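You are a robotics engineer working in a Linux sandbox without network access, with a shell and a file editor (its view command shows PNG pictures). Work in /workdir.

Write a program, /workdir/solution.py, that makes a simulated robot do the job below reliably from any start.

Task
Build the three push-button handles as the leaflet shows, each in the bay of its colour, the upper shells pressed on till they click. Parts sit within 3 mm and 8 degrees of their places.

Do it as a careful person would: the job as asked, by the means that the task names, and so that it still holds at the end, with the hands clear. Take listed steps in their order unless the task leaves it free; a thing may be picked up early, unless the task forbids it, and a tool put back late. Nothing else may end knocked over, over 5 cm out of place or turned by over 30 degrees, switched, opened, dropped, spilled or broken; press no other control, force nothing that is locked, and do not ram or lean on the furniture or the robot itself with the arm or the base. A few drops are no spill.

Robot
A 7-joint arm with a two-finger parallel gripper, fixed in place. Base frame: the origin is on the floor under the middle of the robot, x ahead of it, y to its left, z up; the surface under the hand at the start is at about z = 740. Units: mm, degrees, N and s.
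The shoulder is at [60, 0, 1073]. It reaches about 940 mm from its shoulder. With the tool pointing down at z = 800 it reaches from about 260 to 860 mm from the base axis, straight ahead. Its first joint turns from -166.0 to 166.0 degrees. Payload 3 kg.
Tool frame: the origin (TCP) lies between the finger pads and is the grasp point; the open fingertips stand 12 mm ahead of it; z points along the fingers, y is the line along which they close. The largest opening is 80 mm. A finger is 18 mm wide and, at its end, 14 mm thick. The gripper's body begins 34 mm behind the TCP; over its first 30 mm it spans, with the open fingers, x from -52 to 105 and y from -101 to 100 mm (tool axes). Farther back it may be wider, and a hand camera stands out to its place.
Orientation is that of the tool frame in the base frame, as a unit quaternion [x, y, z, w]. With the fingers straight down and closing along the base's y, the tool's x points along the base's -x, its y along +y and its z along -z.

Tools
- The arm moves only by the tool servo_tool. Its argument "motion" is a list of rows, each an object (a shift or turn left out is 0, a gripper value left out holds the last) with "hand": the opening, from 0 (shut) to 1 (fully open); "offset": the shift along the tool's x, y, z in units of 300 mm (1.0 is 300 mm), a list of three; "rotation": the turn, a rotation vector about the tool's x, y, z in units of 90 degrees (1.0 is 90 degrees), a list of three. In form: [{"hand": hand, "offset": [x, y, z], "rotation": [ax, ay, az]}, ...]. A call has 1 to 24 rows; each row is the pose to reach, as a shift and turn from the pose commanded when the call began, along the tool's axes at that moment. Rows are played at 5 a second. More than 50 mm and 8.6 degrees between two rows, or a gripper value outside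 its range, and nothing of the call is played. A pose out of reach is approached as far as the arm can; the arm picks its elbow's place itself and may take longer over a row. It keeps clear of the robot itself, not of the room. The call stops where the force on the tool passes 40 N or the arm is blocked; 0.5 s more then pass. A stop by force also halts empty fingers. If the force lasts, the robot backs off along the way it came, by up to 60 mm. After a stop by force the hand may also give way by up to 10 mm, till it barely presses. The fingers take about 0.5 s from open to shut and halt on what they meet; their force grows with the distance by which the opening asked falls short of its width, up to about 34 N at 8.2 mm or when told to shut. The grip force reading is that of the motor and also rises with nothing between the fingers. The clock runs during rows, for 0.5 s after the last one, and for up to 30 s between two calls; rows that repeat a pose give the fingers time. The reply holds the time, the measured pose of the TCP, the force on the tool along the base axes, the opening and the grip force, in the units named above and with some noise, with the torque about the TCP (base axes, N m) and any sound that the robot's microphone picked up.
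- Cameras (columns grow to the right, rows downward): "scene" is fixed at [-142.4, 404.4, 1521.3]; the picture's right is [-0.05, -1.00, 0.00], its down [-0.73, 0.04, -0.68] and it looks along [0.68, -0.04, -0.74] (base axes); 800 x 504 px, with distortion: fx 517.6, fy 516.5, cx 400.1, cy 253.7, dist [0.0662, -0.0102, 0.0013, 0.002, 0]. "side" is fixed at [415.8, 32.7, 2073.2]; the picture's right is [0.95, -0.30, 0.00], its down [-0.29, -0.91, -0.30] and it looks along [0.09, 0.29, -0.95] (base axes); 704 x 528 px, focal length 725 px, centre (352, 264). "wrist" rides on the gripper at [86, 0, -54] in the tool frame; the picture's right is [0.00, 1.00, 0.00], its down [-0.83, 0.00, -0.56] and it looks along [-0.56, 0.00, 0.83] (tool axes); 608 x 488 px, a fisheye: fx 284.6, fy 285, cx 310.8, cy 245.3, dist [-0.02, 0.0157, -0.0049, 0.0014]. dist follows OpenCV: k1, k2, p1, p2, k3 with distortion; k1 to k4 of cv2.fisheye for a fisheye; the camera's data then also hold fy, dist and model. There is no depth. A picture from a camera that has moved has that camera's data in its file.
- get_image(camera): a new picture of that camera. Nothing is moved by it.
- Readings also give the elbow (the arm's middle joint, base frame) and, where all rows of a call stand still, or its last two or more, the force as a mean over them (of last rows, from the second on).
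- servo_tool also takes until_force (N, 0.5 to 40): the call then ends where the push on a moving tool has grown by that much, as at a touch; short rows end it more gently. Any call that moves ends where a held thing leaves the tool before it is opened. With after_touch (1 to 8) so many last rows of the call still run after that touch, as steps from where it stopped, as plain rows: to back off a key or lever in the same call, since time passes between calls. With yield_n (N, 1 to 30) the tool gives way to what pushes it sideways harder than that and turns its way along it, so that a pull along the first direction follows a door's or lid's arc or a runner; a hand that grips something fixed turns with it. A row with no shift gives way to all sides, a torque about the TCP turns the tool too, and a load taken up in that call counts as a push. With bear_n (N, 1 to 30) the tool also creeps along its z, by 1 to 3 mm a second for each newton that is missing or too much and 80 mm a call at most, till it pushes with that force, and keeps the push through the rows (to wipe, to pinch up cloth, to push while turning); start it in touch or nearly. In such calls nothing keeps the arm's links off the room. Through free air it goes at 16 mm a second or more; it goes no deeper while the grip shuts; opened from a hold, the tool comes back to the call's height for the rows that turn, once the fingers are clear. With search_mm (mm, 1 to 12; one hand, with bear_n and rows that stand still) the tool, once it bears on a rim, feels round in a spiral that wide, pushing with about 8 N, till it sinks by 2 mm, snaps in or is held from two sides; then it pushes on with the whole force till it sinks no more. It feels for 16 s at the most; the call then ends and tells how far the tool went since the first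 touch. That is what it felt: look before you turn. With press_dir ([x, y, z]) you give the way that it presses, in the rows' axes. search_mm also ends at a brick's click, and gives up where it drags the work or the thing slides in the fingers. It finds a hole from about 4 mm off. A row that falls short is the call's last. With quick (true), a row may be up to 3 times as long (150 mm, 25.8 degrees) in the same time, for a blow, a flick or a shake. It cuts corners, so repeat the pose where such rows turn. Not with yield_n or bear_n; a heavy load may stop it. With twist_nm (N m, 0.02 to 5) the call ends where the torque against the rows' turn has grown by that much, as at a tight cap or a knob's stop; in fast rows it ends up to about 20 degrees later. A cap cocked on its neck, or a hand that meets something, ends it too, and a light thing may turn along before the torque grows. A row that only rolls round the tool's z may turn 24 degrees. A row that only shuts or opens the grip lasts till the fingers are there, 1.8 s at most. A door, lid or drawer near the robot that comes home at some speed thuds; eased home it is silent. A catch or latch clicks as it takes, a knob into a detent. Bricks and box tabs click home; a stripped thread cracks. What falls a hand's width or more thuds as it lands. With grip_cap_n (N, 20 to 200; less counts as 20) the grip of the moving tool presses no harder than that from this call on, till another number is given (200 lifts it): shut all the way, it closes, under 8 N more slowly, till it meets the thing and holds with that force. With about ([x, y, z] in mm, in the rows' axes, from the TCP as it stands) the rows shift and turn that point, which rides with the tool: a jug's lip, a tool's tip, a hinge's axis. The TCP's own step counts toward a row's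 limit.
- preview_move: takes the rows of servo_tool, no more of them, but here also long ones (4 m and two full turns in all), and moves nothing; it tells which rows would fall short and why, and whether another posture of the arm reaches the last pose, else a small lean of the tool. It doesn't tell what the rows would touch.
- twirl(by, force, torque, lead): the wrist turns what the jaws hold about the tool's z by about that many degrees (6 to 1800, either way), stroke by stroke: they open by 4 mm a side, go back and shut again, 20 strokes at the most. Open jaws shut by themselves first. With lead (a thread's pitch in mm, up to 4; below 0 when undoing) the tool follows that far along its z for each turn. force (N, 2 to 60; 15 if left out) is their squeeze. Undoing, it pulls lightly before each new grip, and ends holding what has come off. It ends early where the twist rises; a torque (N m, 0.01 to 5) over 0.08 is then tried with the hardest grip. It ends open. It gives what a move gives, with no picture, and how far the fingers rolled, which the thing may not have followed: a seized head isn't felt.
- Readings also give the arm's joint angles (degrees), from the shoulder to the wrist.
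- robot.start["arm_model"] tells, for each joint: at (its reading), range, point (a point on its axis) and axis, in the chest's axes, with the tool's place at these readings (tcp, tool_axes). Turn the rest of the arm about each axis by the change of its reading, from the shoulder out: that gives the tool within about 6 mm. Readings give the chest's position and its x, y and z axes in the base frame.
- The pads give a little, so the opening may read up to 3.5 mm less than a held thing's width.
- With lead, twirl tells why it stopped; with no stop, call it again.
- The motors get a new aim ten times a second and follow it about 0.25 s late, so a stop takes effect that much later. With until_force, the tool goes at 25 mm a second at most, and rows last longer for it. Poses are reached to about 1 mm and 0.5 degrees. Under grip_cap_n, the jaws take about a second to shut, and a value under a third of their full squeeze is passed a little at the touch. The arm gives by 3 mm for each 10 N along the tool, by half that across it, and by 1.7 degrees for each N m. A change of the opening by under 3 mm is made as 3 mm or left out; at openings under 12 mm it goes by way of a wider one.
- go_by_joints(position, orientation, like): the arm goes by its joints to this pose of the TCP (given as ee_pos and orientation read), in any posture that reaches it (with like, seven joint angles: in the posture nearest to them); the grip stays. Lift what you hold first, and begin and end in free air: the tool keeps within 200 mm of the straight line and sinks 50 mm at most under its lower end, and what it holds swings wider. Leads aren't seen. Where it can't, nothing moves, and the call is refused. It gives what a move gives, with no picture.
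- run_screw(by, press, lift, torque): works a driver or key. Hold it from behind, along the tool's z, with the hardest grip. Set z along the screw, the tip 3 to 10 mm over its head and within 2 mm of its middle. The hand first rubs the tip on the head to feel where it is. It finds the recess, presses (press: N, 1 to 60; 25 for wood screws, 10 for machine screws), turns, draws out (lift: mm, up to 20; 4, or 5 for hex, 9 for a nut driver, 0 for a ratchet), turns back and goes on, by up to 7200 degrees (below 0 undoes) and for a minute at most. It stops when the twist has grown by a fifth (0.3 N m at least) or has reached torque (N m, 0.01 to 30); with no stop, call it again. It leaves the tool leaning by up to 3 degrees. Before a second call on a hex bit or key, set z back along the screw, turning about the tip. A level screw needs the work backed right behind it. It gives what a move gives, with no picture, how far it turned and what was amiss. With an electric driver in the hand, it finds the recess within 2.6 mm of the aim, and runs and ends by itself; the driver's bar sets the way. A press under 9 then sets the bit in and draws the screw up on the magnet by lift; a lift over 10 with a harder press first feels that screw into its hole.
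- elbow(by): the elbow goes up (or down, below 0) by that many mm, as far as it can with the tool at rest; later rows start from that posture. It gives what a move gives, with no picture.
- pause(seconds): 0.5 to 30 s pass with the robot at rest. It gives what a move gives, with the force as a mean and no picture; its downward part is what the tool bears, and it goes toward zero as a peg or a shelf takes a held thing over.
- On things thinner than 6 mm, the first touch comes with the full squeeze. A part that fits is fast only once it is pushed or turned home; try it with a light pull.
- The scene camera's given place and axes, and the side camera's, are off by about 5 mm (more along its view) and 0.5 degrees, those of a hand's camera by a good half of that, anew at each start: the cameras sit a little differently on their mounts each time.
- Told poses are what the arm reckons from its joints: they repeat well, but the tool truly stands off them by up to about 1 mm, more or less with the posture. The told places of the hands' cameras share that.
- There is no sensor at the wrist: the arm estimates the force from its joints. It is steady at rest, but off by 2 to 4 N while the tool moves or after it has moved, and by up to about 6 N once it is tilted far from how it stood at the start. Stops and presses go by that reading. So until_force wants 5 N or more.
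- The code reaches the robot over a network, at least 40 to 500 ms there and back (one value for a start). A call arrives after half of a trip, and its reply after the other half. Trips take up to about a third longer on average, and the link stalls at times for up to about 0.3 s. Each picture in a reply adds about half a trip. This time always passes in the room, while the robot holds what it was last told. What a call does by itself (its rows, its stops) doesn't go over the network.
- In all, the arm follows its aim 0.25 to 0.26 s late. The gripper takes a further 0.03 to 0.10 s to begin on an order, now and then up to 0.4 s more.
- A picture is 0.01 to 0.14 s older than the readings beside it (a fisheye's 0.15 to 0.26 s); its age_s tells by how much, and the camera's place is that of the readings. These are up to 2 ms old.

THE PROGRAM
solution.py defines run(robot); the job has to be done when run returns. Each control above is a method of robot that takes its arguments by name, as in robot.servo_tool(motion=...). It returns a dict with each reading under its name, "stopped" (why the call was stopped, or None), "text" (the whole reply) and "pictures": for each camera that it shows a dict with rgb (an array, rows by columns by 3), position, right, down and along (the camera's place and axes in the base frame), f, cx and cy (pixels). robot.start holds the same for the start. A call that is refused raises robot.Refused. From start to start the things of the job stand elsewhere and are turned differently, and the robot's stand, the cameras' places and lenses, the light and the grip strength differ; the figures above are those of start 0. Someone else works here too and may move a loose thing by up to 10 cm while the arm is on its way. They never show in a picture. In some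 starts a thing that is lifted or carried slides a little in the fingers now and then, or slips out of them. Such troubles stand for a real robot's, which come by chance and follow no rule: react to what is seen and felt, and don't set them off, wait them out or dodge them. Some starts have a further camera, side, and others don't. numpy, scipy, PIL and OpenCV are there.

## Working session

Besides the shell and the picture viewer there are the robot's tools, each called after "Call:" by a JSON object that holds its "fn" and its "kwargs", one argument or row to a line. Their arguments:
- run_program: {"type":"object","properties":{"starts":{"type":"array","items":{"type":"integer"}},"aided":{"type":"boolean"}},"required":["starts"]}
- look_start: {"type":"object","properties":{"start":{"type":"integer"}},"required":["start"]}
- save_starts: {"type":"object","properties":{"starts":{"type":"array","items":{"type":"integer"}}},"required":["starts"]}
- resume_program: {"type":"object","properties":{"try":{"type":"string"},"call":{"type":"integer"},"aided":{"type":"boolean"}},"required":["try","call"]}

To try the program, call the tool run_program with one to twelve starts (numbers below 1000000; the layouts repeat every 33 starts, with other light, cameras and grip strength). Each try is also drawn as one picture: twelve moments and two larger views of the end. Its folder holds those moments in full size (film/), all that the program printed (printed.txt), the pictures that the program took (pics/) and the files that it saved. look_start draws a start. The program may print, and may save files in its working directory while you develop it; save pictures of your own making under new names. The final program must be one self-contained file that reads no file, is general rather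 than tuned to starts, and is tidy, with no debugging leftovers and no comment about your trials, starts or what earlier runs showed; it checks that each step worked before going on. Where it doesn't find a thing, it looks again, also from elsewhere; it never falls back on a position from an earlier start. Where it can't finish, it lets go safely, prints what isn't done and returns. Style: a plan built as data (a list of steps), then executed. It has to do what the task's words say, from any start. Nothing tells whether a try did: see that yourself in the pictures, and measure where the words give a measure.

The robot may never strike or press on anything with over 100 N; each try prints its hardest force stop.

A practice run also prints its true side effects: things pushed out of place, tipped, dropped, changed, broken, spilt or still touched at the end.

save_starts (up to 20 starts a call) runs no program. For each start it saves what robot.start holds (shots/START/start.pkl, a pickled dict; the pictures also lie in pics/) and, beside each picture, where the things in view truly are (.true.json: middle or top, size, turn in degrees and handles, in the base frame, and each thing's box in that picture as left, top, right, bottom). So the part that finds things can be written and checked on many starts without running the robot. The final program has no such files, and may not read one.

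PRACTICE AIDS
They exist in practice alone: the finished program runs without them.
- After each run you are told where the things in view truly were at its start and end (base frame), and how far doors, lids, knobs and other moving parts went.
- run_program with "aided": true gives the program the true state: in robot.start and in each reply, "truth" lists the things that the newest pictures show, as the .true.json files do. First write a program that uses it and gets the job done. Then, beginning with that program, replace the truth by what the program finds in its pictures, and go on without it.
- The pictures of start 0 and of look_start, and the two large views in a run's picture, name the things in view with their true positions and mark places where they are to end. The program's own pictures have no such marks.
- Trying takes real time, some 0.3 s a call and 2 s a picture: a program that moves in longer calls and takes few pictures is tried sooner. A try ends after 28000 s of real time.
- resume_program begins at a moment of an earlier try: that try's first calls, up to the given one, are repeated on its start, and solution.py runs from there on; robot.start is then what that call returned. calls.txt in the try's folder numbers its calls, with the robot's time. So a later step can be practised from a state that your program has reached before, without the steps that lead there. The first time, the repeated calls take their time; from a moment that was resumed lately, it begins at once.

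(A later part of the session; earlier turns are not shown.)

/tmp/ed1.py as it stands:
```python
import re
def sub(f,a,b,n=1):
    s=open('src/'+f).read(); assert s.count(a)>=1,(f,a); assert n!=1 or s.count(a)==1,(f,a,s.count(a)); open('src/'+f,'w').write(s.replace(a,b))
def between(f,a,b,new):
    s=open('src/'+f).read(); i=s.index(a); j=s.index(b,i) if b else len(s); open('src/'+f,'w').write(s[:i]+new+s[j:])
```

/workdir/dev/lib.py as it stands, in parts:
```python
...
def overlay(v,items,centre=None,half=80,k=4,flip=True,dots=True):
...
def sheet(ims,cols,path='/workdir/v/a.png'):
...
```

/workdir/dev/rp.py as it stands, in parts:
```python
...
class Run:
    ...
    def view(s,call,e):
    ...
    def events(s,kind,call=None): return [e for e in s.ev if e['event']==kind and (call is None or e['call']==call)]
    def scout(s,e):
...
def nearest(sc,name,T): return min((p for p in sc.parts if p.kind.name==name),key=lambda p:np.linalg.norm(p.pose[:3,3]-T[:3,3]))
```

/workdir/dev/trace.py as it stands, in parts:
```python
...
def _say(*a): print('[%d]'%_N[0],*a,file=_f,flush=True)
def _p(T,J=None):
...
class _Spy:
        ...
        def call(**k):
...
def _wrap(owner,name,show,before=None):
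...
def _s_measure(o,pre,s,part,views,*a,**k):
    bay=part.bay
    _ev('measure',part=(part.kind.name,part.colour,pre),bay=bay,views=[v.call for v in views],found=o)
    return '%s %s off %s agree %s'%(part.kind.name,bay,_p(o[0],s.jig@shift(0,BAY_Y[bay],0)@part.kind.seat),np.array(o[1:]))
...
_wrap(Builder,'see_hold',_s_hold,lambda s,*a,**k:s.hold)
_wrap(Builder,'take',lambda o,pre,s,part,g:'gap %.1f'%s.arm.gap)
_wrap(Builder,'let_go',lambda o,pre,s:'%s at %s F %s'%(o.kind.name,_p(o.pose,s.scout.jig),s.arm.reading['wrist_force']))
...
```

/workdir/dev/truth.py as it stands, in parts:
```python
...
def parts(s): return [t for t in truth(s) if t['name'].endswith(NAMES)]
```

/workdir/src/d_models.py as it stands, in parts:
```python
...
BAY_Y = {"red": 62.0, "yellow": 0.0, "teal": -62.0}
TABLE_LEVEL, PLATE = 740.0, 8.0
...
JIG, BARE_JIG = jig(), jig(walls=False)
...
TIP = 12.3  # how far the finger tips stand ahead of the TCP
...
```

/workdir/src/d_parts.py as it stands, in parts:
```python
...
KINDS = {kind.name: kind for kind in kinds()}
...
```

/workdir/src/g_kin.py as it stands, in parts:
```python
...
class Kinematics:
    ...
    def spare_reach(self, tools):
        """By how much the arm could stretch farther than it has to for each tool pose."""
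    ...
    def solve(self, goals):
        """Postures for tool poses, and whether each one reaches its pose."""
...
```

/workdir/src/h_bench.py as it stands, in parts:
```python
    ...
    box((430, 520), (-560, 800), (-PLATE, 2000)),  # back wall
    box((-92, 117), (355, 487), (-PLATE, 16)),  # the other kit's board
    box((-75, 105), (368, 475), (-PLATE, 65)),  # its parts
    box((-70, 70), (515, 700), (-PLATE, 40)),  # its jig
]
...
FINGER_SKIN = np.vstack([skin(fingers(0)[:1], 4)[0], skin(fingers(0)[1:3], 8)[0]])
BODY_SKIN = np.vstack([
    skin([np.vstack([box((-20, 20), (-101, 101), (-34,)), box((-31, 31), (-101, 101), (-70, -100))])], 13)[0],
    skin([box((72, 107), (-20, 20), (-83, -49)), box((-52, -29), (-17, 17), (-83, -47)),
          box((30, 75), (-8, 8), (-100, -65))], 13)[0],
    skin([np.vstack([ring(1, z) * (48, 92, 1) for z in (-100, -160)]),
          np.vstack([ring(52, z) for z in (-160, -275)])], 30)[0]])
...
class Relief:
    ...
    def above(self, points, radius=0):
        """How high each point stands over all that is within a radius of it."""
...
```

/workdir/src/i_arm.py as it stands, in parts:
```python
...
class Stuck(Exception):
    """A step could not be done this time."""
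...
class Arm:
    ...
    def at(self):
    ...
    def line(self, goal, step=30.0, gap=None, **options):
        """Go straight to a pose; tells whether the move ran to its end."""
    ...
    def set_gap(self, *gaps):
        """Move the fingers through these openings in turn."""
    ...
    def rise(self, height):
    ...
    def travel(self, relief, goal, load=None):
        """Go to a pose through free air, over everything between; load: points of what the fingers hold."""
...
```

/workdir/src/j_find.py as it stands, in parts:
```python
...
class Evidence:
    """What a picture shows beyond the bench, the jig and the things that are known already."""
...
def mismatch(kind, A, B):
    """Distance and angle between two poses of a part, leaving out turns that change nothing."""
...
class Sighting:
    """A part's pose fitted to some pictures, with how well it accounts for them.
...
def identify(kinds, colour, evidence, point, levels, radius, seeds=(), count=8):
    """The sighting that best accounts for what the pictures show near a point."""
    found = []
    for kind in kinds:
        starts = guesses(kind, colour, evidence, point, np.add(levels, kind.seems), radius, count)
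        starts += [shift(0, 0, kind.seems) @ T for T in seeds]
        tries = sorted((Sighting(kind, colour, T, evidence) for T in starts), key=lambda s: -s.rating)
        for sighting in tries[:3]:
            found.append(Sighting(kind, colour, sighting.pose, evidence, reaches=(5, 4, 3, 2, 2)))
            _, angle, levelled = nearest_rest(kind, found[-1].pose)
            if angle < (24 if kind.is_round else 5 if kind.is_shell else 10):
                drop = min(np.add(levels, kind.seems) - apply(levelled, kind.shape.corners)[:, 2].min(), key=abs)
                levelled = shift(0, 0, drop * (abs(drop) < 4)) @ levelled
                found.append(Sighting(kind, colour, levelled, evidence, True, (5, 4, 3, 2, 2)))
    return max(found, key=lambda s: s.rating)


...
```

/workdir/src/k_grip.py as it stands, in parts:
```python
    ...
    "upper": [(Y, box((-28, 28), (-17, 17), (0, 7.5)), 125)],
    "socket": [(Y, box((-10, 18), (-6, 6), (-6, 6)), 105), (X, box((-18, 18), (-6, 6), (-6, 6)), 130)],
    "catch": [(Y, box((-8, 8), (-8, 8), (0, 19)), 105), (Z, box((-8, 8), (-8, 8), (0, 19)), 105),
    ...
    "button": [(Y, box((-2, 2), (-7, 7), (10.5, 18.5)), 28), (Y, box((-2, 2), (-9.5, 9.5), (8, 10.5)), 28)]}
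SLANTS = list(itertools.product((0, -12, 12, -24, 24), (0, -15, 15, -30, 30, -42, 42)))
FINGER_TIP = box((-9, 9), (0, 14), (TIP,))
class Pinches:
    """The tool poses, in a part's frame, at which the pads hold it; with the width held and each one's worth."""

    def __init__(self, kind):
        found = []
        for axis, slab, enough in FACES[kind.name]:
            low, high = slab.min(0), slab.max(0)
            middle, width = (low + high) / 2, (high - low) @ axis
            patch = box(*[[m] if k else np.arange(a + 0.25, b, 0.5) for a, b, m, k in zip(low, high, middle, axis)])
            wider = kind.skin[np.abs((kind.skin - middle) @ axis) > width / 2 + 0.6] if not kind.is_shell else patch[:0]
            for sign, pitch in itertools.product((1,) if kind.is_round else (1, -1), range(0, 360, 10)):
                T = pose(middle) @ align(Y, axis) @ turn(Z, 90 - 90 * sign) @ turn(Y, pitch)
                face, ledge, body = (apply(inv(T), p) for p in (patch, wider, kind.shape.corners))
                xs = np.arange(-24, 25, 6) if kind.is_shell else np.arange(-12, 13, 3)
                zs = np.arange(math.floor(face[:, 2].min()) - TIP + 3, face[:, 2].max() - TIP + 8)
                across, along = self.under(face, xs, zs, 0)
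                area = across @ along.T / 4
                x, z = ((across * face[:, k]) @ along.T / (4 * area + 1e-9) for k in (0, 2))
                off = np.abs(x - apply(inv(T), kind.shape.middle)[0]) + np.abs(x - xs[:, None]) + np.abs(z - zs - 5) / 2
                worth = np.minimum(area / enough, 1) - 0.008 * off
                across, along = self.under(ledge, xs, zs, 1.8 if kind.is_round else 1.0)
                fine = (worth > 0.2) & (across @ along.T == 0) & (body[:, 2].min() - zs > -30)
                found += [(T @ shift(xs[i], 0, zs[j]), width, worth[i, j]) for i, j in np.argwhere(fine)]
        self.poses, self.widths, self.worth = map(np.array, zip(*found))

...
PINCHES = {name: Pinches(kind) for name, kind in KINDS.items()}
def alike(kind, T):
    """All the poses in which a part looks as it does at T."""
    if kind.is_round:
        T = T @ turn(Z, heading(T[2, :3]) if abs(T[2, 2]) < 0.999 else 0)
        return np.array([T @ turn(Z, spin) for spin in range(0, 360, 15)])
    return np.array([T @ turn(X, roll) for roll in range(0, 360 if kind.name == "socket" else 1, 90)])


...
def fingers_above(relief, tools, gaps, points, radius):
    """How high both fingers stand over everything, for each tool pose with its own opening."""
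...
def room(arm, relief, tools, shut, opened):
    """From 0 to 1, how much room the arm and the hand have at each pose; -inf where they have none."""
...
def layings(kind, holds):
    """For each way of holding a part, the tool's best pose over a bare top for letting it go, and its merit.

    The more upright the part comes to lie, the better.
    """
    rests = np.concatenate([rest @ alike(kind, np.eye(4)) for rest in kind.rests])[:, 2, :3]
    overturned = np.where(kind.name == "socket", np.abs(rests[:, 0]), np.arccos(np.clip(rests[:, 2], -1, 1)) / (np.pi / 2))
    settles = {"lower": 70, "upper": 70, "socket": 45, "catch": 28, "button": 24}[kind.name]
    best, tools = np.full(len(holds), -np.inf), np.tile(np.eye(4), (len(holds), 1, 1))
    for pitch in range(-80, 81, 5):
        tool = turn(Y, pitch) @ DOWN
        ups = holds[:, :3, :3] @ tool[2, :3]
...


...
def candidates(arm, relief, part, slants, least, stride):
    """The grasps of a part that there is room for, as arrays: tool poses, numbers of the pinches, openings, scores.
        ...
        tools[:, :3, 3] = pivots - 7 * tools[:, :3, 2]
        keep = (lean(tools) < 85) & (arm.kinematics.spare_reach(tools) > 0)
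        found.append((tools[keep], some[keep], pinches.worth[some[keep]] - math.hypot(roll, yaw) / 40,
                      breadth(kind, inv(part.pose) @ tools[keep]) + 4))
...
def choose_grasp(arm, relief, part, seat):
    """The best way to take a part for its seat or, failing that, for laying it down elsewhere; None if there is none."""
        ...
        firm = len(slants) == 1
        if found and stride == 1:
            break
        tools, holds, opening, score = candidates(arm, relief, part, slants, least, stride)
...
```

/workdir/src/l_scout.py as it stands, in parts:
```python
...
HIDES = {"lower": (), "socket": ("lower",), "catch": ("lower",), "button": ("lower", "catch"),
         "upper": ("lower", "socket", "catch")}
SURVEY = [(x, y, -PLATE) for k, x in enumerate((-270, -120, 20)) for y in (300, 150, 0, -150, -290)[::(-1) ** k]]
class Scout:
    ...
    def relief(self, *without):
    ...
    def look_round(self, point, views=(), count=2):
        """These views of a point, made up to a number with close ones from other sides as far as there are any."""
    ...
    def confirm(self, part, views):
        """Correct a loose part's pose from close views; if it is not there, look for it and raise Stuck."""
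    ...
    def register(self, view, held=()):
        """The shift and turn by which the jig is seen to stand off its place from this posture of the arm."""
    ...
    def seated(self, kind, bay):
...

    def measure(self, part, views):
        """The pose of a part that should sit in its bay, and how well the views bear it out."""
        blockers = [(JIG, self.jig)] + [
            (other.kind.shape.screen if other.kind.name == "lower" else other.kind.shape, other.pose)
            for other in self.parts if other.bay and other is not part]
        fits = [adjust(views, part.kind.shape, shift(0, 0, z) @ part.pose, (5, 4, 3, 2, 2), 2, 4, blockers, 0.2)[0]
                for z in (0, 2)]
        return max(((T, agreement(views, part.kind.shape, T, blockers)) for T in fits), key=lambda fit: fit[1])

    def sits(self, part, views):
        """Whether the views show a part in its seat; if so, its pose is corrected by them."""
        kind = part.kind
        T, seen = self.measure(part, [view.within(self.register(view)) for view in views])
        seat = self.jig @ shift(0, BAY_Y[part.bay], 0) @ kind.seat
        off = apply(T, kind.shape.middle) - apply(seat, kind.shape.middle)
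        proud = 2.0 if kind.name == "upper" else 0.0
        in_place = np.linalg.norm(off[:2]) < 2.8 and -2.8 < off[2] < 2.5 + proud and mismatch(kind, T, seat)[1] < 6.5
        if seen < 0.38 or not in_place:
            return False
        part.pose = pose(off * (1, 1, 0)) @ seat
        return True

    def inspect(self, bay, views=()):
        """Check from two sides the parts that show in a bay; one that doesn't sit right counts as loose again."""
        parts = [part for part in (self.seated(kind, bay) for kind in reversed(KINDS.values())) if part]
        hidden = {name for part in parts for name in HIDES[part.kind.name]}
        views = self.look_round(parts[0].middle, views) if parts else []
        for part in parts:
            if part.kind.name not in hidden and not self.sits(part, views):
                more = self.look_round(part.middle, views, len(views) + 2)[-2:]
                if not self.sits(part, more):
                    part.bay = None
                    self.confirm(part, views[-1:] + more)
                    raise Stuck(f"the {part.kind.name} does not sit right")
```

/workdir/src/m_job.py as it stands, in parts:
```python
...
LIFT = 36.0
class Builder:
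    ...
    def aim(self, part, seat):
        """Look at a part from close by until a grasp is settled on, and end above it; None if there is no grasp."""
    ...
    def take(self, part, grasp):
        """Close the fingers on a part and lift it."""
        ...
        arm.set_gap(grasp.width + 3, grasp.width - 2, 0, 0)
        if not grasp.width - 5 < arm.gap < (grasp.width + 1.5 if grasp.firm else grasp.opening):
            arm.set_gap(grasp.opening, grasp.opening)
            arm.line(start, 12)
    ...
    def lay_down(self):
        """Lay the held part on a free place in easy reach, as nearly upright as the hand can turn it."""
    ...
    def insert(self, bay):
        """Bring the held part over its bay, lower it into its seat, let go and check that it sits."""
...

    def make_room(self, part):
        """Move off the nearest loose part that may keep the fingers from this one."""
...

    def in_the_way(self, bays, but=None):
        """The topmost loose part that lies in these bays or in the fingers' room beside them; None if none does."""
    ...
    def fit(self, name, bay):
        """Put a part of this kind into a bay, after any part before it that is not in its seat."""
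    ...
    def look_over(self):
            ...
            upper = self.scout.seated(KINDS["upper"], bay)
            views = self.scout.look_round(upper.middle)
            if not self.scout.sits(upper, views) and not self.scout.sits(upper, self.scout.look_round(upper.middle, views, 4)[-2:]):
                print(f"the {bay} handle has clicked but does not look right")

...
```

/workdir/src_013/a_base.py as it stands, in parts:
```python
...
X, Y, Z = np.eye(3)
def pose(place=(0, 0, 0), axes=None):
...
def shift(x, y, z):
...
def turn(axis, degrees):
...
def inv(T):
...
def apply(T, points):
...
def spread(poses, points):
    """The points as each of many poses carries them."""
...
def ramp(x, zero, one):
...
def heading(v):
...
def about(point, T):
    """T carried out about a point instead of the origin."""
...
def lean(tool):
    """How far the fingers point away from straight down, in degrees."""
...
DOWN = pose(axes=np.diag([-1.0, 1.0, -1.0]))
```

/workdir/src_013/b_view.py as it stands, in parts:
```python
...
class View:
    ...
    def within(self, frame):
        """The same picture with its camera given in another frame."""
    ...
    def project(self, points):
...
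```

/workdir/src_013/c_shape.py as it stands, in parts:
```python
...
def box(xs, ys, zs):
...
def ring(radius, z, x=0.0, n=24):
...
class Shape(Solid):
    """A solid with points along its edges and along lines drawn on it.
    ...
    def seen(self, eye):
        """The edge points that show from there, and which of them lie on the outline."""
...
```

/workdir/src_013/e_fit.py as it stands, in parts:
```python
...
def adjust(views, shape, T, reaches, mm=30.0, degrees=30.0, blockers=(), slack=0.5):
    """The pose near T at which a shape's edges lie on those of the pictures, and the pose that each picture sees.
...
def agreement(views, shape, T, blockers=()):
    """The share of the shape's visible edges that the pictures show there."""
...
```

```bash
cd /workdir; cat > /tmp/e.py <<'E'
exec(open('/tmp/ed1.py').read())
f='j_find.py'
sub(f,'''    return max(found, key=lambda s: s.rating)
''','''    best = max(found, key=lambda s: s.rating)
    for _ in range(2):
        if best.edges < 0.52 and best.rating > 50:
            nudged = [best.pose @ about(best.kind.shape.middle, turn(axis, a)) for axis in (X, Y, Z) for a in (-20, 20)]
            tries = [Sighting(best.kind, colour, T, evidence, reaches=(8, 6, 5, 4, 3, 2, 2)) for T in nudged]
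            best = max([best] + tries, key=lambda s: s.rating)
    return best
''')
E
python3 /tmp/e.py
cat > dev/t39.py <<'E'
# redo identify events: run call[:index]...
from rp import *
r=Run(sys.argv[1]); ims=[]
for c in sys.argv[2:]:
    c,_,k=c.partition(':'); e=r.events('identify',int(c))[int(k or -1)]; sc=r.scout(e)
    if len(e['seeds']): sc.parts.remove(nearest(sc,e['kinds'][0],e['seeds'][0]))
    V=[r.view(k,e) for k in e['views']]; E=[Evidence(v,sc,sc.parts) for v in V]; t=time.time()
    o=identify([KINDS[k] for k in e['kinds']],e['colour'],E,e['point'],e['levels'],e['radius'],e['seeds'])
    print(c,o.kind.name,o.middle,'r %.0f e %.2f/%.2f'%(o.rating,o.edges,o.latest),'yaw %.0f tilt %.0f'%(heading(o.pose[:3,0]),np.degrees(np.arccos(o.pose[2,2]))),e['levels'],'%.1fs'%(time.time()-t))
    ims+=[overlay(v,[(o.kind.shape,o.pose)],half=60 if not o.kind.is_shell else 120,k=2.6 if not o.kind.is_shell else 1.3) for v in V[-2:]]
sheet(ims,4)
E
export OMP_NUM_THREADS=1 OPENBLAS_NUM_THREADS=1; python3 dev/t39.py 014_start26 91 97
```

```text
91 socket [660.97 390.12 759.37] r 426 e 0.54/0.49 yaw 25 tilt 41 [np.float64(740.7094097314636), np.float64(748.7094097314636)] 1.4s
97 socket [660.36 389.75 760.43] r 334 e 0.44/0.37 yaw 23 tilt 41 [np.float64(740.7094097314636), np.float64(748.7094097314636)] 1.4s
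```

View /workdir/v/a.png

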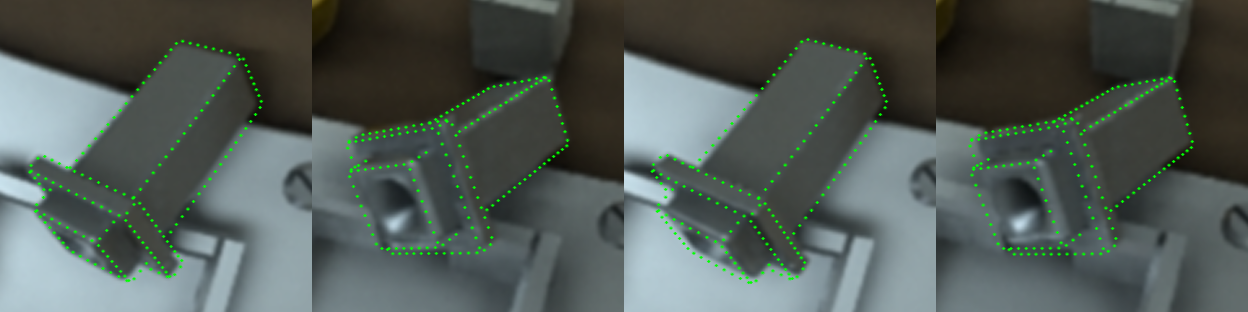

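```bash
cd /workdir; cat > dev/t40.py <<'E'
from rp import *
KIT=eval(open('/workdir/dev/kit.txt').read())
ims=[]
for n,calls in (('014_start25',None),('014_start12',None),('014_start7',None)):
    r=Run(n); e=r.events('grasp')[0]; J=e['jig']; V=[r.view(c,e) for c in r.calls[7:22]]
    mid=apply(J,(10,425,10)); V=sorted(V,key=lambda v:np.linalg.norm(v.eye-mid))[:2]
    for v in V:
        ims.append(overlay(v,[(Shape([p]),J) for p in KIT[:3]]+[(Shape([p]),J) for p in KIT[3:]],centre=mid,half=140,k=1.6,flip=False) if 0 else None)
        c=v.project(mid); k=1.5; half=140; M=np.array([[k,0,k*(half-c[0])],[0,k,k*(half-c[1])]],float)
        im=cv2.warpAffine(np.clip(v.image,0,255).astype(np.uint8)[:,:,::-1],M,(420,420),flags=cv2.INTER_CUBIC)
        for p in KIT:
            sh=Shape([p],step=3); i,o=sh.seen(apply(inv(J),v.eye))
            for q in v.project(apply(J,sh.points[i]))@M[:,:2].T+M[:,2]: cv2.circle(im,(int(q[0]),int(q[1])),0,(0,255,0),-1)
        ims[-1]=im
sheet(ims,3)
import re
for d in glob.glob('/workdir/runs/014_*'):
    r=Run(d.split('/')[-1]); J=r.events('grasp')[0]['jig']; S={}
    for l in r.log[1:]:
        for t in l[2].get('truth',[]):
            if not t['name'].endswith(('shell','socket','white catch','button','board')): S[t['name']]=(apply(inv(J),t['centre']).round().tolist(),t['size'])
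    print(d[-8:],S)
E
cat > dev/kit.txt <<'E'
[box((-92,117),(355,487),(-8,1))]+[np.vstack([ring(r,z,x,12) for z in (0,h)])+(0,y,0) for x,y,r,h in ((85,400,10,30),(85,460,18,20),(15,405,18,45),(15,460,10,30),(-50,400,20,20),(-50,460,24,25))]
E
export OMP_NUM_THREADS=1 OPENBLAS_NUM_THREADS=1; python3 dev/t40.py
```

```text
4_start3 {'handle leaflet': ([294.0, 1.0, 125.0], [420.0, 193.0, 265.0]), 'silver top cap': ([-56.0, 389.0, 15.0], [32.0, 32.0, 8.0]), 'slim runner': ([9.0, 389.0, 23.0], [23.0, 23.0, 44.0]), 'white stop sleeve': ([74.0, 390.0, 12.0], [14.0, 14.0, 22.0])}
_start25 {'handle leaflet': ([281.0, -22.0, 125.0], [420.0, 193.0, 265.0]), 'silver top cap': ([-55.0, 391.0, 15.0], [32.0, 32.0, 8.0]), 'slim runner': ([10.0, 391.0, 23.0], [23.0, 23.0, 44.0]), 'white stop sleeve': ([75.0, 391.0, 12.0], [14.0, 14.0, 22.0])}
_start22 {'silver top cap': ([-56.0, 390.0, 15.0], [32.0, 32.0, 8.0]), 'slim runner': ([9.0, 390.0, 23.0], [23.0, 23.0, 44.0]), 'white stop sleeve': ([74.0, 390.0, 12.0], [14.0, 14.0, 22.0]), 'handle leaflet': ([288.0, 5.0, 125.0], [420.0, 193.0, 265.0])}
4_start7 {'silver top cap': ([-56.0, 391.0, 15.0], [32.0, 32.0, 8.0]), 'slim runner': ([9.0, 391.0, 23.0], [23.0, 23.0, 44.0]), 'handle leaflet': ([286.0, -6.0, 125.0], [420.0, 193.0, 265.0])}
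_start12 {'silver top cap': ([-58.0, 391.0, 15.0], [32.0, 32.0, 8.0]), 'slim runner': ([7.0, 391.0, 23.0], [23.0, 23.0, 44.0]), 'white stop sleeve': ([72.0, 392.0, 12.0], [14.0, 14.0, 22.0]), 'handle leaflet': ([294.0, 3.0, 125.0], [420.0, 193.0, 265.0])}
_start26 {'silver top cap': ([-57.0, 389.0, 15.0], [32.0, 32.0, 8.0]), 'slim runner': ([8.0, 389.0, 23.0], [23.0, 23.0, 44.0]), 'white stop sleeve': ([73.0, 389.0, 12.0], [14.0, 14.0, 22.0]), 'handle leaflet': ([293.0, -80.0, 125.0], [420.0, 193.0, 265.0])}
```

View /workdir/v/a.png

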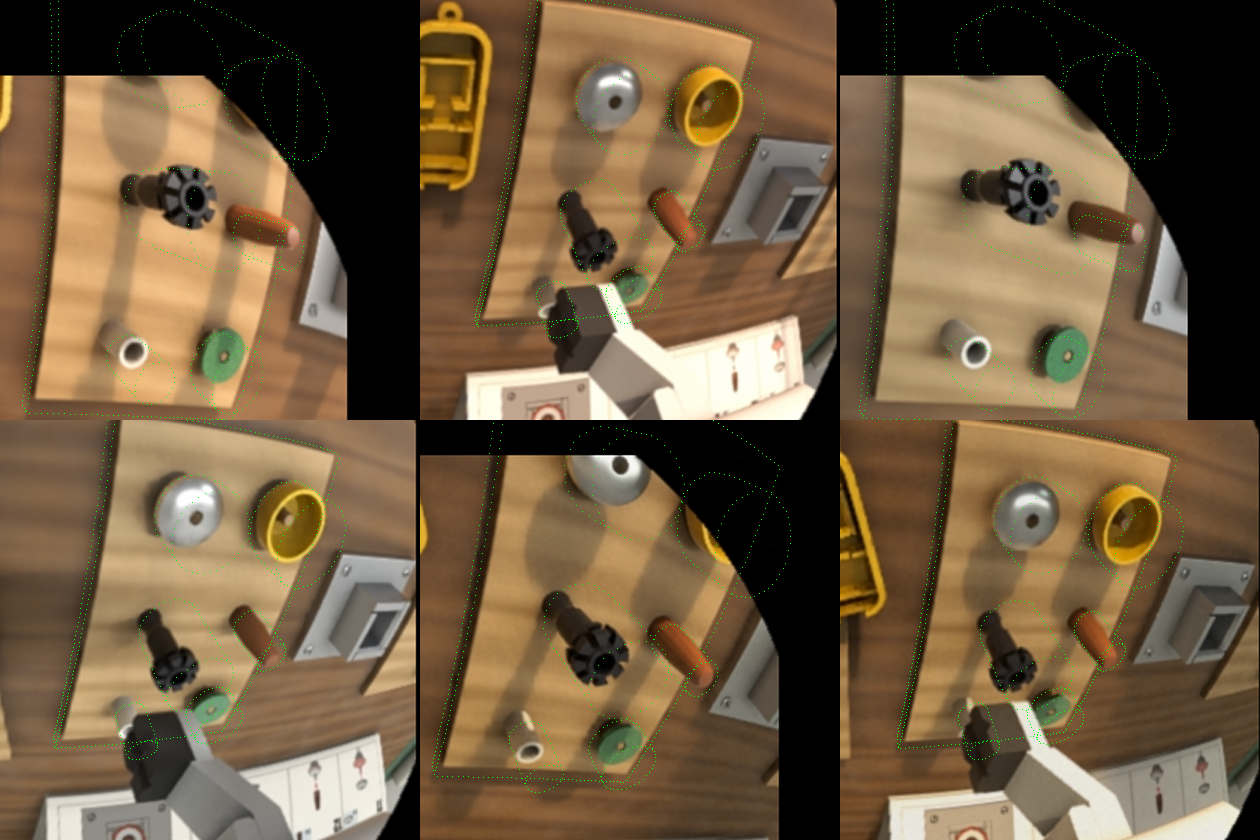

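```bash
cd /workdir; cat > /tmp/e.py <<'E'
exec(open('/tmp/ed1.py').read())
f='h_bench.py'
between(f,'    box((-92, 117), (355, 487)',"    box((-70, 70), (515",'''    box((-92, 113), (356, 487), (-PLATE, 2)),  # the other kit's board
    box((-76, -36), (370, 410), (0, 23)),  # its cap
    box((-7, 25), (374, 406), (0, 49)),  # its runner
    box((63, 85), (379, 401), (0, 27)),  # its sleeve
    box((-80, 95), (425, 480), (0, 45)),  # its other parts
''')
f='k_grip.py'
sub(f,'''(X, box((-18, 18), (-6, 6), (-6, 6)), 130)],''','''(X, box((-18, 18), (-6, 6), (-6, 6)), 130),
               (Y, box((-14, -11), (-9, 9), (-9, 9)), 105)],''')
sub(f,'''    """The tool poses, in a part's frame, at which the pads hold it; with the width held and each one's worth."""''',
'''    """The tool poses, in a part's frame, at which the pads hold it.

    With each go the width held, its worth, and the greatest slant from which the part still squares up between the pads.
    """''')
sub(f,'''                found += [(T @ shift(xs[i], 0, zs[j]), width, worth[i, j]) for i, j in np.argwhere(fine)]
        self.poses, self.widths, self.worth = map(np.array, zip(*found))''','''                found += [(T @ shift(xs[i], 0, zs[j]), width, worth[i, j], slant) for i, j in np.argwhere(fine)]
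        self.poses, self.widths, self.worth, self.slants = map(np.array, zip(*found))''')
sub(f,'''            middle, width = (low + high) / 2, (high - low) @ axis
''','''            middle, width = (low + high) / 2, (high - low) @ axis
            slant = math.degrees(math.atan2(((high - low) * (1 - axis)).max(), width))
''')
sub(f,'''        keep = (lean(tools) < 85) & (arm.kinematics.spare_reach(tools) > 0)
''','''        keep = (lean(tools) < 85) & (arm.kinematics.spare_reach(tools) > 0) & (pinches.slants[some] > math.hypot(roll, yaw))
''')
sub(f,'''    """All the poses in which a part looks as it does at T."""''','''    """The poses to plan with for a part at T: every spin of a button, a socket with its top face counted as its top."""''')
sub(f,'''    return np.array([T @ turn(X, roll) for roll in range(0, 360 if kind.name == "socket" else 1, 90)])
''','''    rolls = [T @ turn(X, roll) for roll in range(0, 360 if kind.name == "socket" else 1, 90)]
    return max(rolls, key=lambda rolled: rolled[2, 2])[None]
''')
sub(f,'''    overturned = np.where(kind.name == "socket", np.abs(rests[:, 0]), np.arccos(np.clip(rests[:, 2], -1, 1)) / (np.pi / 2))
''','''    overturned = np.arccos(np.clip(rests[:, 2], -1, 1)) / (np.pi / 2)
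''')
sub(f,'''        if found and stride == 1:
''','''        if found and (stride == 1 or lean(found[0][1].tool) < 25):
''')
open('src/'+f,'a').write('''

def choose_drag(arm, relief, part):
    """A tool pose on top of a part, and a shift that brings the part to where it has more room; None if there is none."""
    body, middle = apply(part.pose, part.kind.skin), part.middle
    moves = np.array([apply(turn(Z, angle), far * X) for far in (30, 50, 75) for angle in range(0, 360, 20)])
    ways = body + np.linspace(0, 1, 16)[:, None, None, None] * moves[:, None]
    slides = relief.above(ways).min((0, 2)) > min(relief.above(body).min(), 0) - 1.5
    sole = ways[-1] * (1, 1, 0) + (body[:, 2].min() + 3) * Z
    reach = np.linalg.norm((middle + moves - arm.kinematics.shoulder)[:, :2], axis=1)
    merit = (relief.above(sole, 20) > 0).mean(1) - np.linalg.norm(moves, axis=1) / 400 - ramp(reach, 780, 880)
    top = np.r_[middle[:2], body[np.linalg.norm((body - middle)[:, :2], axis=1) < 10, 2].max()]
    tools = np.array([pose(top) @ turn(Z, yaw) @ turn(Y, pitch) @ DOWN @ shift(-9 * np.sign(pitch), 0, -TIP)
                      for yaw in range(0, 360, 30) for pitch in (0, -15, 15, -30, 30)])
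    score = room(arm, relief, tools, 0, 0) + 0.1 * np.einsum("nij,ij->n", tools[:, :3, :3], arm.at[:3, :3])
    for move in moves[slides][np.argsort(-merit[slides])[:8]]:
        total = score + sum(room(arm, relief, pose(share * move) @ tools, 0, 0) for share in (0.5, 1))
        if np.isfinite(total.max()):
            return tools[total.argmax()], move
    return None
''')
f='l_scout.py'
sub(f,'"upper": ("lower", "socket", "catch")}','"upper": ("lower", "socket", "catch", "button")}')
between(f,'    def measure',None,'''    def measure(self, part, views):
        """Likely poses of a part that should sit in its bay, each with how well the views bear it out."""
        shape = part.kind.shape
        blockers = [(JIG, self.jig)] + [
            (other.kind.shape.screen if other.kind.name == "lower" else other.kind.shape, other.pose)
            for other in self.parts if other.bay and other is not part]
        fits = [adjust(views, shape, shift(0, 0, z) @ part.pose, reaches, mm, degrees, blockers, 0.2)[0] for z in (0, 2)
                for reaches, mm, degrees in (((5, 4, 3, 2, 2), 2, 4), ((3, 3, 2, 2, 2), 1, 1.5))]
        return [(T, agreement(views, shape, T, blockers)) for T in fits]

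    def sits(self, part, views):
        """Whether the views show a part in its seat; if so, its pose is corrected by them."""
        kind = part.kind
        fits = self.measure(part, [view.within(self.register(view)) for view in views])
        seat = self.jig @ shift(0, BAY_Y[part.bay], 0) @ kind.seat
        proud, enough = 2.0 if kind.name == "upper" else 0.0, max(0.39, max(seen for _, seen in fits) - 0.04)
        for T, seen in sorted(fits, key=lambda fit: -fit[1]):
            off = apply(T, kind.shape.middle) - apply(seat, kind.shape.middle)
            in_place = np.linalg.norm(off[:2]) < 2.8 and -2.8 < off[2] < 2.5 + proud and mismatch(kind, T, seat)[1] < 6.5
            if in_place and seen >= enough:
                part.pose = pose(off * (1, 1, 0)) @ seat
                return True
        return False

    def proves_seated(self, part, views):
        """Whether a part shows in its seat in these views or in further pairs of them, which are added to the list."""
        for count in (len(views), len(views) + 2, len(views) + 4):
            views[:] = self.look_round(part.middle, views, count)
            if self.sits(part, views[-2:]):
                return True
        return False

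    def inspect(self, bay, views=()):
        """Check from two sides the parts that show in a bay; one that doesn't sit right counts as loose again."""
        parts = [part for part in (self.seated(kind, bay) for kind in reversed(KINDS.values())) if part]
        hidden = {name for part in parts for name in HIDES[part.kind.name]}
        parts = [part for part in parts if part.kind.name not in hidden]
        views = self.look_round(np.mean([part.middle for part in parts], 0), views) if parts else []
        for part in parts:
            if not self.proves_seated(part, views):
                part.bay = None
                self.confirm(part, views[-3:])
                raise Stuck(f"the {part.kind.name} does not sit right")
''')
f='m_job.py'
between(f,'    def make_room','    def in_the_way','''    def drag(self, part, tool, move):
        """Bear on a part with the shut fingers and draw it along."""
        arm = self.arm
        arm.travel(self.scout.relief(), shift(0, 0, 22) @ tool)
        arm.set_gap(0, 0)
        if arm.line(shift(0, 0, 6) @ tool, 6, until_force=7):
            arm.line(shift(0, 0, -8) @ tool, 2, until_force=6)
        start = arm.at
        arm.line(pose(move) @ arm.aim, 2.5, bear_n=7, press_dir=(-start[2, :3]).tolist())
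        arm.aim = arm.at
        part.pose = pose((arm.at - start)[:3, 3]) @ part.pose
        arm.rise(LIFT)

    def make_room(self, part):
        """Move off a loose part that keeps the fingers from this one, or else drag this one into the open."""
        arm, scout = self.arm, self.scout
        others = [other for other in scout.parts if other is not part and not other.bay and np.linalg.norm(
            other.middle - part.middle) < other.kind.shape.radius + part.kind.shape.radius + 45]
        others.sort(key=lambda other: np.linalg.norm(other.middle - part.middle))
        if others and choose_grasp(arm, scout.relief(part, *others), part, None):
            others.sort(key=lambda other: choose_grasp(arm, scout.relief(part, other), part, None) is None)
            for other in others:
                grasp = choose_grasp(arm, scout.relief(other), other, None) and self.aim(other, None)
                if grasp:
                    self.take(other, grasp)
                    return self.lay_down()
        way = choose_drag(arm, scout.relief(part), part)
        if way is None:
            raise Stuck("there is no way to take the part")
        self.drag(part, *way)

''')
between(f,'            views = self.scout.look_round(upper.middle)','                print(f"the {bay} handle has clicked','''            if not self.scout.proves_seated(upper, self.scout.look_round(upper.middle)):
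''')
E
python3 /tmp/e.py
python3 - <<'E'
s=open('/workdir/dev/trace.py').read()
s=s.replace("""    bay=part.bay
""","""    bay=part.bay; o=max(o,key=lambda f:f[1])
""")
s=s.replace("_wrap(Builder,'take',","_wrap(Builder,'drag',lambda o,pre,s,part,tool,move:'%s lean %.0f by %s went %s'%(part.kind.name,lean(tool),move,part.middle-pre),lambda s,part,*a:part.middle)\n_wrap(Builder,'take',")
open('/workdir/dev/trace.py','w').write(s)
E
cat > dev/x_drag.py <<'E'

def _drags(b):
    sc=b.scout
    todo=sorted((p for p in sc.parts),key=lambda p:p.pose[2,2]); done=[]
    for p in todo:
        if done.count(p.kind.name)>=(1 if p.kind.name in('catch','button') else 2): continue
        done.append(p.kind.name)
        try:
            sc.confirm(p,sc.look_round(p.middle)); way=choose_drag(b.arm,sc.relief(p),p)
            if way is None: print('no drag',p.kind.name); continue
            m=p.middle; t0=np.degrees(np.arccos(p.pose[2,2])); b.drag(p,*way); m2=p.middle
            sc.confirm(p,sc.look_round(p.middle)); _say('DRAGGED',p.kind.name,'tilt %.0f'%t0,'asked',way[1],'tool',m2-m,'seen',p.middle-m,_p(p.pose))
        except Stuck as e: _say('DRAG STUCK',p.kind.name,e)
PLAN=PLAN[:3]+[('drags',_drags,())]
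E
dev/build.sh dev/trace.py dev/x_drag.py
cat > dev/t41.py <<'E'
from rp import *
for n,calls in (('014_start3',(265,274,288,367)),('014_start25',(149,158,177,352,-1))):
    r=Run(n)
    for c in calls:
        e=r.events('grasp',c)[0] if c>0 else [e for e in r.events('grasp') if e['part'][0]=='lower'][-1]
        sc=r.scout(e); part=nearest(sc,e['part'][0],e['part'][2]); t=time.time(); g=choose_grasp(sc.arm,sc.relief(part),part,e['seat']); K=sc.arm.kinematics
        print(e['call'],part.kind.name,'r %.0f'%np.linalg.norm((part.middle-K.shoulder)[:2]),'%.1fs'%(time.time()-t),g and 'direct %s firm %s w %.0f open %.0f lean %.0f spare %.0f tip %s'%(g.direct,g.firm,g.width,g.opening,lean(g.tool),K.spare_reach(g.tool[None])[0],apply(g.hold,(0,0,TIP))))
        t=time.time(); w=choose_drag(sc.arm,sc.relief(part),part); print('    drag',w and (round(lean(w[0])),w[1]),round(time.time()-t,1))
E
export OMP_NUM_THREADS=1 OPENBLAS_NUM_THREADS=1; python3 dev/t41.py
```

```text
2335 solution.py
265 socket r 885 1.0s direct False firm False w 18 open 50 lean 35 spare 2 tip [-6.62 -0.    2.32]
    drag None 0.5
274 socket r 884 1.5s None
    drag None 0.5
288 socket r 887 0.4s direct False firm True w 18 open 28 lean 34 spare 4 tip [-7.63 -0.   -1.14]
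    drag None 0.5
367 socket r 887 0.4s direct False firm True w 18 open 28 lean 34 spare 4 tip [-7.63 -0.   -1.14]
    drag None 0.5
149 upper r 518 1.5s direct False firm False w 34 open 45 lean 49 spare 234 tip [-13.82   0.     7.51]
    drag (0, array([-38.3 , -32.14,   0.  ])) 0.5
158 upper r 518 1.3s None
    drag (0, array([-38.3 , -32.14,   0.  ])) 0.5
177 upper r 518 1.3s None
    drag (0, array([-38.3 , -32.14,   0.  ])) 0.5
352 upper r 518 0.2s direct False firm True w 34 open 38 lean 18 spare 329 tip [12.    0.    4.75]
    drag (0, array([-38.3 , -32.14,   0.  ])) 0.6
1557 lower r 570 0.2s direct True firm True w 34 open 44 lean 0 spare 228 tip [ 6.   -0.   11.25]
    drag (0, array([-75.,   0.,   0.])) 0.5
```

```bash
cd /workdir; cat > dev/t42.py <<'E'
from rp import *
r=Run('014_start3'); e=r.events('grasp',274)[0]; sc=r.scout(e); part=nearest(sc,'socket',e['part'][2]); K=sc.arm.kinematics; rel=sc.relief(part)
print(part.pose,heading(part.middle-K.shoulder),rel.above(apply(part.pose,part.kind.skin)).min())
P=PINCHES['socket']; P.slants[:]=90
for sl in [(0,y) for y in (10,15,18,22,26,30)]+[(r_,y) for r_ in (-6,6) for y in (10,15,18)]:
  for s in (1,-1):
    T,h,o,sco=candidates(sc.arm,rel,part,[(sl[0],s*sl[1])],0.2,1)
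    if len(h): k=sco.argmax(); print(sl,s,len(h),P.widths[h[k]],P.worth[h[k]].round(2),lean(T[k]).round(),K.spare_reach(T).max().round(1),apply(P.poses[h[k]],(0,0,TIP)))
E
export OMP_NUM_THREADS=1 OPENBLAS_NUM_THREADS=1; python3 dev/t42.py
```

```text
[[  0.61   0.79   0.06 911.61]
 [ -0.79   0.61  -0.08 235.55]
 [ -0.1   -0.     0.99 748.  ]
 [  0.     0.     0.     1.  ]] 15.467610994248055 -0.079016576765639
```

```bash
cd /workdir; cat >> dev/t42.py <<'E'
sq=alike(part.kind,part.pose)[0]@P.poses; piv=spread(sq,7*Z[None])[:,0]
for yaw in (-30,-22,-15,0,15,22,30):
    T=turn(Z,yaw)@sq; T[:,:3,3]=piv-7*T[:,:3,2]; sp=K.spare_reach(T); fa=fingers_above(rel,T,P.widths+10,FINGER_TIP,1); ok=(fa>0.6)&(lean(T)<85)
    k=np.flatnonzero(ok)[sp[ok].argmax()]; print(yaw,'best spare %.1f'%sp[k],'w',P.widths[k],'worth %.2f'%P.worth[k],'lean %.0f'%lean(T[k]),fa[k].round(1),(sp[ok]>0).sum(),sc.arm.reaches(rel,T[ok&(sp>0)]).sum(),K.solve(T[ok&(sp>0)])[1].sum() if (sp[ok]>0).any() else 0)
E
export OMP_NUM_THREADS=1 OPENBLAS_NUM_THREADS=1; python3 dev/t42.py | tail -7
```

```text
-30 best spare 14.2 w 36.0 worth 0.28 lean 50 0.6 100 23 43
-22 best spare 14.2 w 36.0 worth 0.28 lean 50 0.6 88 28 28
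-15 best spare 14.4 w 36.0 worth 0.28 lean 50 0.6 110 21 21
0 best spare 16.4 w 36.0 worth 0.20 lean 80 1.3 112 50 50
15 best spare 5.8 w 36.0 worth 0.20 lean 70 1.8 44 3 5
22 best spare -2.5 w 18.0 worth 0.21 lean 64 6.3 0 0 0
30 best spare 8.7 w 18.0 worth 0.21 lean 64 6.3 232 0 109
```

```bash
cd /workdir; cat >> dev/t42.py <<'E'
print(apply(inv(sc.jig),part.middle))
for yaw in (-30,-22,-15,-8):
    T=turn(Z,yaw)@sq; T[:,:3,3]=piv-7*T[:,:3,2]; sp=K.spare_reach(T); fa=fingers_above(rel,T,P.widths+10,FINGER_TIP,1); ok=np.flatnonzero((fa>0.6)&(lean(T)<85)&(sp>0)); ok=ok[sc.arm.reaches(rel,T[ok])]
    b=rel.above(spread(T[ok],BODY_SKIN),4); f=fingers_above(rel,T[ok],P.widths[ok]+10,FINGER_SKIN,1)
    print(yaw,lean(T[ok]).round(),b.min(1).round(),f.round(1),P.worth[ok]); k=b.min(1).argmax(); print(BODY_SKIN[b[k].argmin()],apply(inv(sc.jig)@T[ok[k]],BODY_SKIN[b[k].argmin()]))
E
export OMP_NUM_THREADS=1 OPENBLAS_NUM_THREADS=1; python3 dev/t42.py | tail -n +13; grep -n "^\[2[78][0-9]\]" runs/014_start3/trace.txt | cut -c1-160 | head
```

```text
-30 [31. 40. 40. 40. 40. 40. 40. 40. 40. 40. 40. 40. 40. 40. 40. 40. 40. 40. 40. 40. 40. 31. 31.] [-1963. -1966. -1967. -1964. -1965. -1966. -1966. -1964. -1965. -1966. -1967. -1966. -1967. -1968. -1969. -1966. -1967. -1968. -1968. -1968. -1969. -1965. -1966.] [2.  1.6 0.9 3.5 2.8 2.  1.3 3.2 2.4 1.7 0.9 3.2 2.4 1.7 0.9 3.5 2.8 2.  1.3 1.6 0.9 2.  1.2] [0.21 0.28 0.39 0.21 0.29 0.38 0.47 0.25 0.3  0.34 0.38 0.25 0.3  0.34 0.38 0.21 0.29 0.38 0.47 0.28 0.39 0.21 0.32]
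[  5.1 101.  -37.6] [  40.94 -425.6    37.47]
-22 [40. 40. 40. 40. 40. 40. 40. 40. 40. 40. 50. 50. 50. 50. 50. 50. 50. 50. 40. 40. 40. 40. 40. 40. 40. 40. 40. 40.] [-1985. -1985. -1983. -1984. -1984. -1985. -1983. -1984. -1985. -1985. -1990. -1991. -1991. -1992. -1993. -1991. -1992. -1992. -1983. -1984. -1985. -1985. -1983. -1984.
 -1984. -1985. -1985. -1985.] [1.6 0.9 3.5 2.8 2.  1.3 3.2 2.4 1.7 0.9 3.3 2.7 2.  1.4 0.7 2.3 1.7 1.  3.2 2.4 1.7 0.9 3.5 2.8 2.  1.3 1.6 0.9] [0.28 0.39 0.21 0.29 0.38 0.47 0.25 0.3  0.34 0.38 0.25 0.31 0.36 0.41 0.44 0.28 0.36 0.45 0.25 0.3  0.34 0.38 0.21 0.29 0.38 0.47 0.28 0.39]
[-20. 101. -34.] [  36.15 -422.79   17.21]
-15 [40. 50. 50. 50. 50. 50. 50. 50. 50. 50. 50. 40. 40. 40. 40. 40. 40. 40. 40. 40. 40.] [-1985. -1990. -1991. -1991. -1992. -1993. -1990. -1991. -1992. -1992. -1993. -1983. -1984. -1985. -1985. -1983. -1984. -1984. -1985. -1985. -1985.] [0.9 3.3 2.7 2.  1.4 0.7 2.9 2.3 1.7 1.  0.6 3.2 2.4 1.7 0.9 3.5 2.8 2.  1.3 1.6 0.9] [0.38 0.25 0.31 0.36 0.41 0.44 0.21 0.28 0.36 0.45 0.28 0.25 0.3  0.34 0.38 0.21 0.29 0.38 0.47 0.28 0.39]
[  20. -101.  -34.] [  45.22 -432.78   17.21]
-8 [80. 80. 80. 80. 80. 80. 80. 80. 80. 80. 80. 80. 80. 80. 80. 80. 80. 70. 70. 70. 70. 70. 70. 70. 70. 70. 60. 60. 60. 60. 60. 60. 60. 60. 60. 50. 50. 50. 50. 50. 50. 50.
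 50. 50. 50. 40. 40. 40. 40. 40. 40. 40.] [-2017. -2018. -2018. -2018. -2018. -2018. -2019. -2019. -2019. -2019. -2019. -2019. -2020. -2020. -2020. -2020. -2021. -2006. -2006. -2006. -2007. -2007. -2007. -2008.
 -2008. -2008. -1998. -1998. -1999. -1999. -2000. -1999. -1999. -2000. -2000. -1990. -1991. -1991. -1992. -1993. -1990. -1991. -1992. -1992. -1993. -1983. -1983. -1984.
 -1984. -1985. -1985. -1985.] [3.8 3.6 3.4 3.2 3.1 2.9 2.7 2.6 2.4 2.2 2.  1.9 1.3 1.2 1.  0.8 0.7 3.6 3.3 2.9 2.6 2.2 1.8 1.5 1.1 0.8 3.4 2.9 2.4 1.9 1.5 2.3 1.9 1.4 0.9 3.3 2.7 2.  1.4 0.7 2.9 2.3
 1.7 1.  0.6 3.2 3.5 2.8 2.  1.3 1.6 0.9] [0.24 0.29 0.34 0.39 0.45 0.48 0.48 0.48 0.47 0.47 0.47 0.46 0.2  0.27 0.34 0.42 0.49 0.24 0.3  0.36 0.41 0.46 0.2  0.28 0.35 0.42 0.25 0.31 0.37 0.42 0.45 0.21 0.28
 0.35 0.43 0.25 0.31 0.36 0.41 0.44 0.21 0.28 0.36 0.45 0.28 0.25 0.21 0.29 0.38 0.47 0.28 0.39]
[  20. -101.  -34.] [  55.44 -441.6    17.21]
100:[274] identify CLEAR None socket mid [911.6 235.6 746.6] r 762 e 0.68/0.57 p 0.94 b 0  yaw -52.3 tilt 5.9 views [268, 274] (0.3s)
101:[274] choose_grasp socket direct False firm False w 36 open 46 lean 40 roll 3 yaw 3 tip [-0.    3.09 -5.24] (0.9s)
102:[280] STUCK the fingers did not close on the part as planned
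103:[281] ===== fit the socket in the teal bay t=416
104:[281] choose_grasp socket direct False firm False w 36 open 46 lean 40 roll 3 yaw 3 tip [-0.    3.09 -5.24] (0.8s)
105:[288] identify CLEAR None socket mid [915.6 234.6 746.8] r 794 e 0.70/0.64 p 0.98 b 0  yaw -4.5 tilt 5.9 views [284, 288] (0.3s)
106:[288] choose_grasp NONE (2.4s)
107:[288] STUCK there is no way to take the part
```

```bash
cd /workdir; python3 - <<'E'
import sys; sys.path.insert(0,'dev')
from rp import *
r=Run('014_start3')
for c in range(275,281): print(c,r.log[c][0],r.log[c][2]['ee_pos'],r.log[c][2]['finger_gap'],r.log[c][2]['wrist_force'])
E
```

```text
275 servo_tool [909.0, 237.3, 786.8] 46.0 [0.0, 0.8, 0.3]
276 servo_tool [909.2, 236.8, 771.6] 46.0 [0.4, 0.8, 1.5]
277 servo_tool [908.8, 236.6, 760.6] 46.0 [0.8, 1.0, 1.4]
278 servo_tool [908.9, 236.6, 760.7] 17.2 [0.6, 0.8, 1.3]
279 servo_tool [908.9, 236.6, 760.7] 46.0 [0.7, 1.0, 1.3]
280 servo_tool [908.7, 237.8, 786.4] 46.0 [-0.7, 0.5, 0.5]
```

```bash
cd /workdir; cat > /tmp/e.py <<'E'
exec(open('/tmp/ed1.py').read())
sub('k_grip.py','(0, -15, 15, -30, 30, -42, 42)))','(0, -15, 15, -28, 28, -40, 40, -52, 52, -63, 63)))')
sub('m_job.py','''        if not grasp.width - 5 < arm.gap < (grasp.width + 1.5 if grasp.firm else grasp.opening):
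''','''        widths = (grasp.width, grasp.width + 1.5) if grasp.firm else (PINCHES[part.kind.name].widths.min(), grasp.opening)
        if not widths[0] - 5 < arm.gap < widths[1]:
''')
E
python3 /tmp/e.py; export OMP_NUM_THREADS=1 OPENBLAS_NUM_THREADS=1; python3 dev/t41.py | grep -v drag; dev/build.sh dev/trace.py dev/x_drag.py
```

```text
265 socket r 885 1.1s direct False firm False w 18 open 42 lean 45 spare 3 tip [-7.88 -0.    3.95]
274 socket r 884 1.5s None
288 socket r 887 0.3s direct False firm True w 18 open 28 lean 34 spare 4 tip [-7.63 -0.   -1.14]
367 socket r 887 0.3s direct False firm True w 18 open 28 lean 34 spare 4 tip [-7.63 -0.   -1.14]
149 upper r 518 1.1s direct False firm False w 34 open 45 lean 49 spare 234 tip [-13.82   0.     7.51]
158 upper r 518 1.2s None
177 upper r 518 1.0s None
352 upper r 518 0.1s direct False firm True w 34 open 38 lean 18 spare 329 tip [12.    0.    4.75]
1557 lower r 570 0.1s direct True firm True w 34 open 44 lean 0 spare 228 tip [ 6.   -0.   11.25]
2336 solution.py
```

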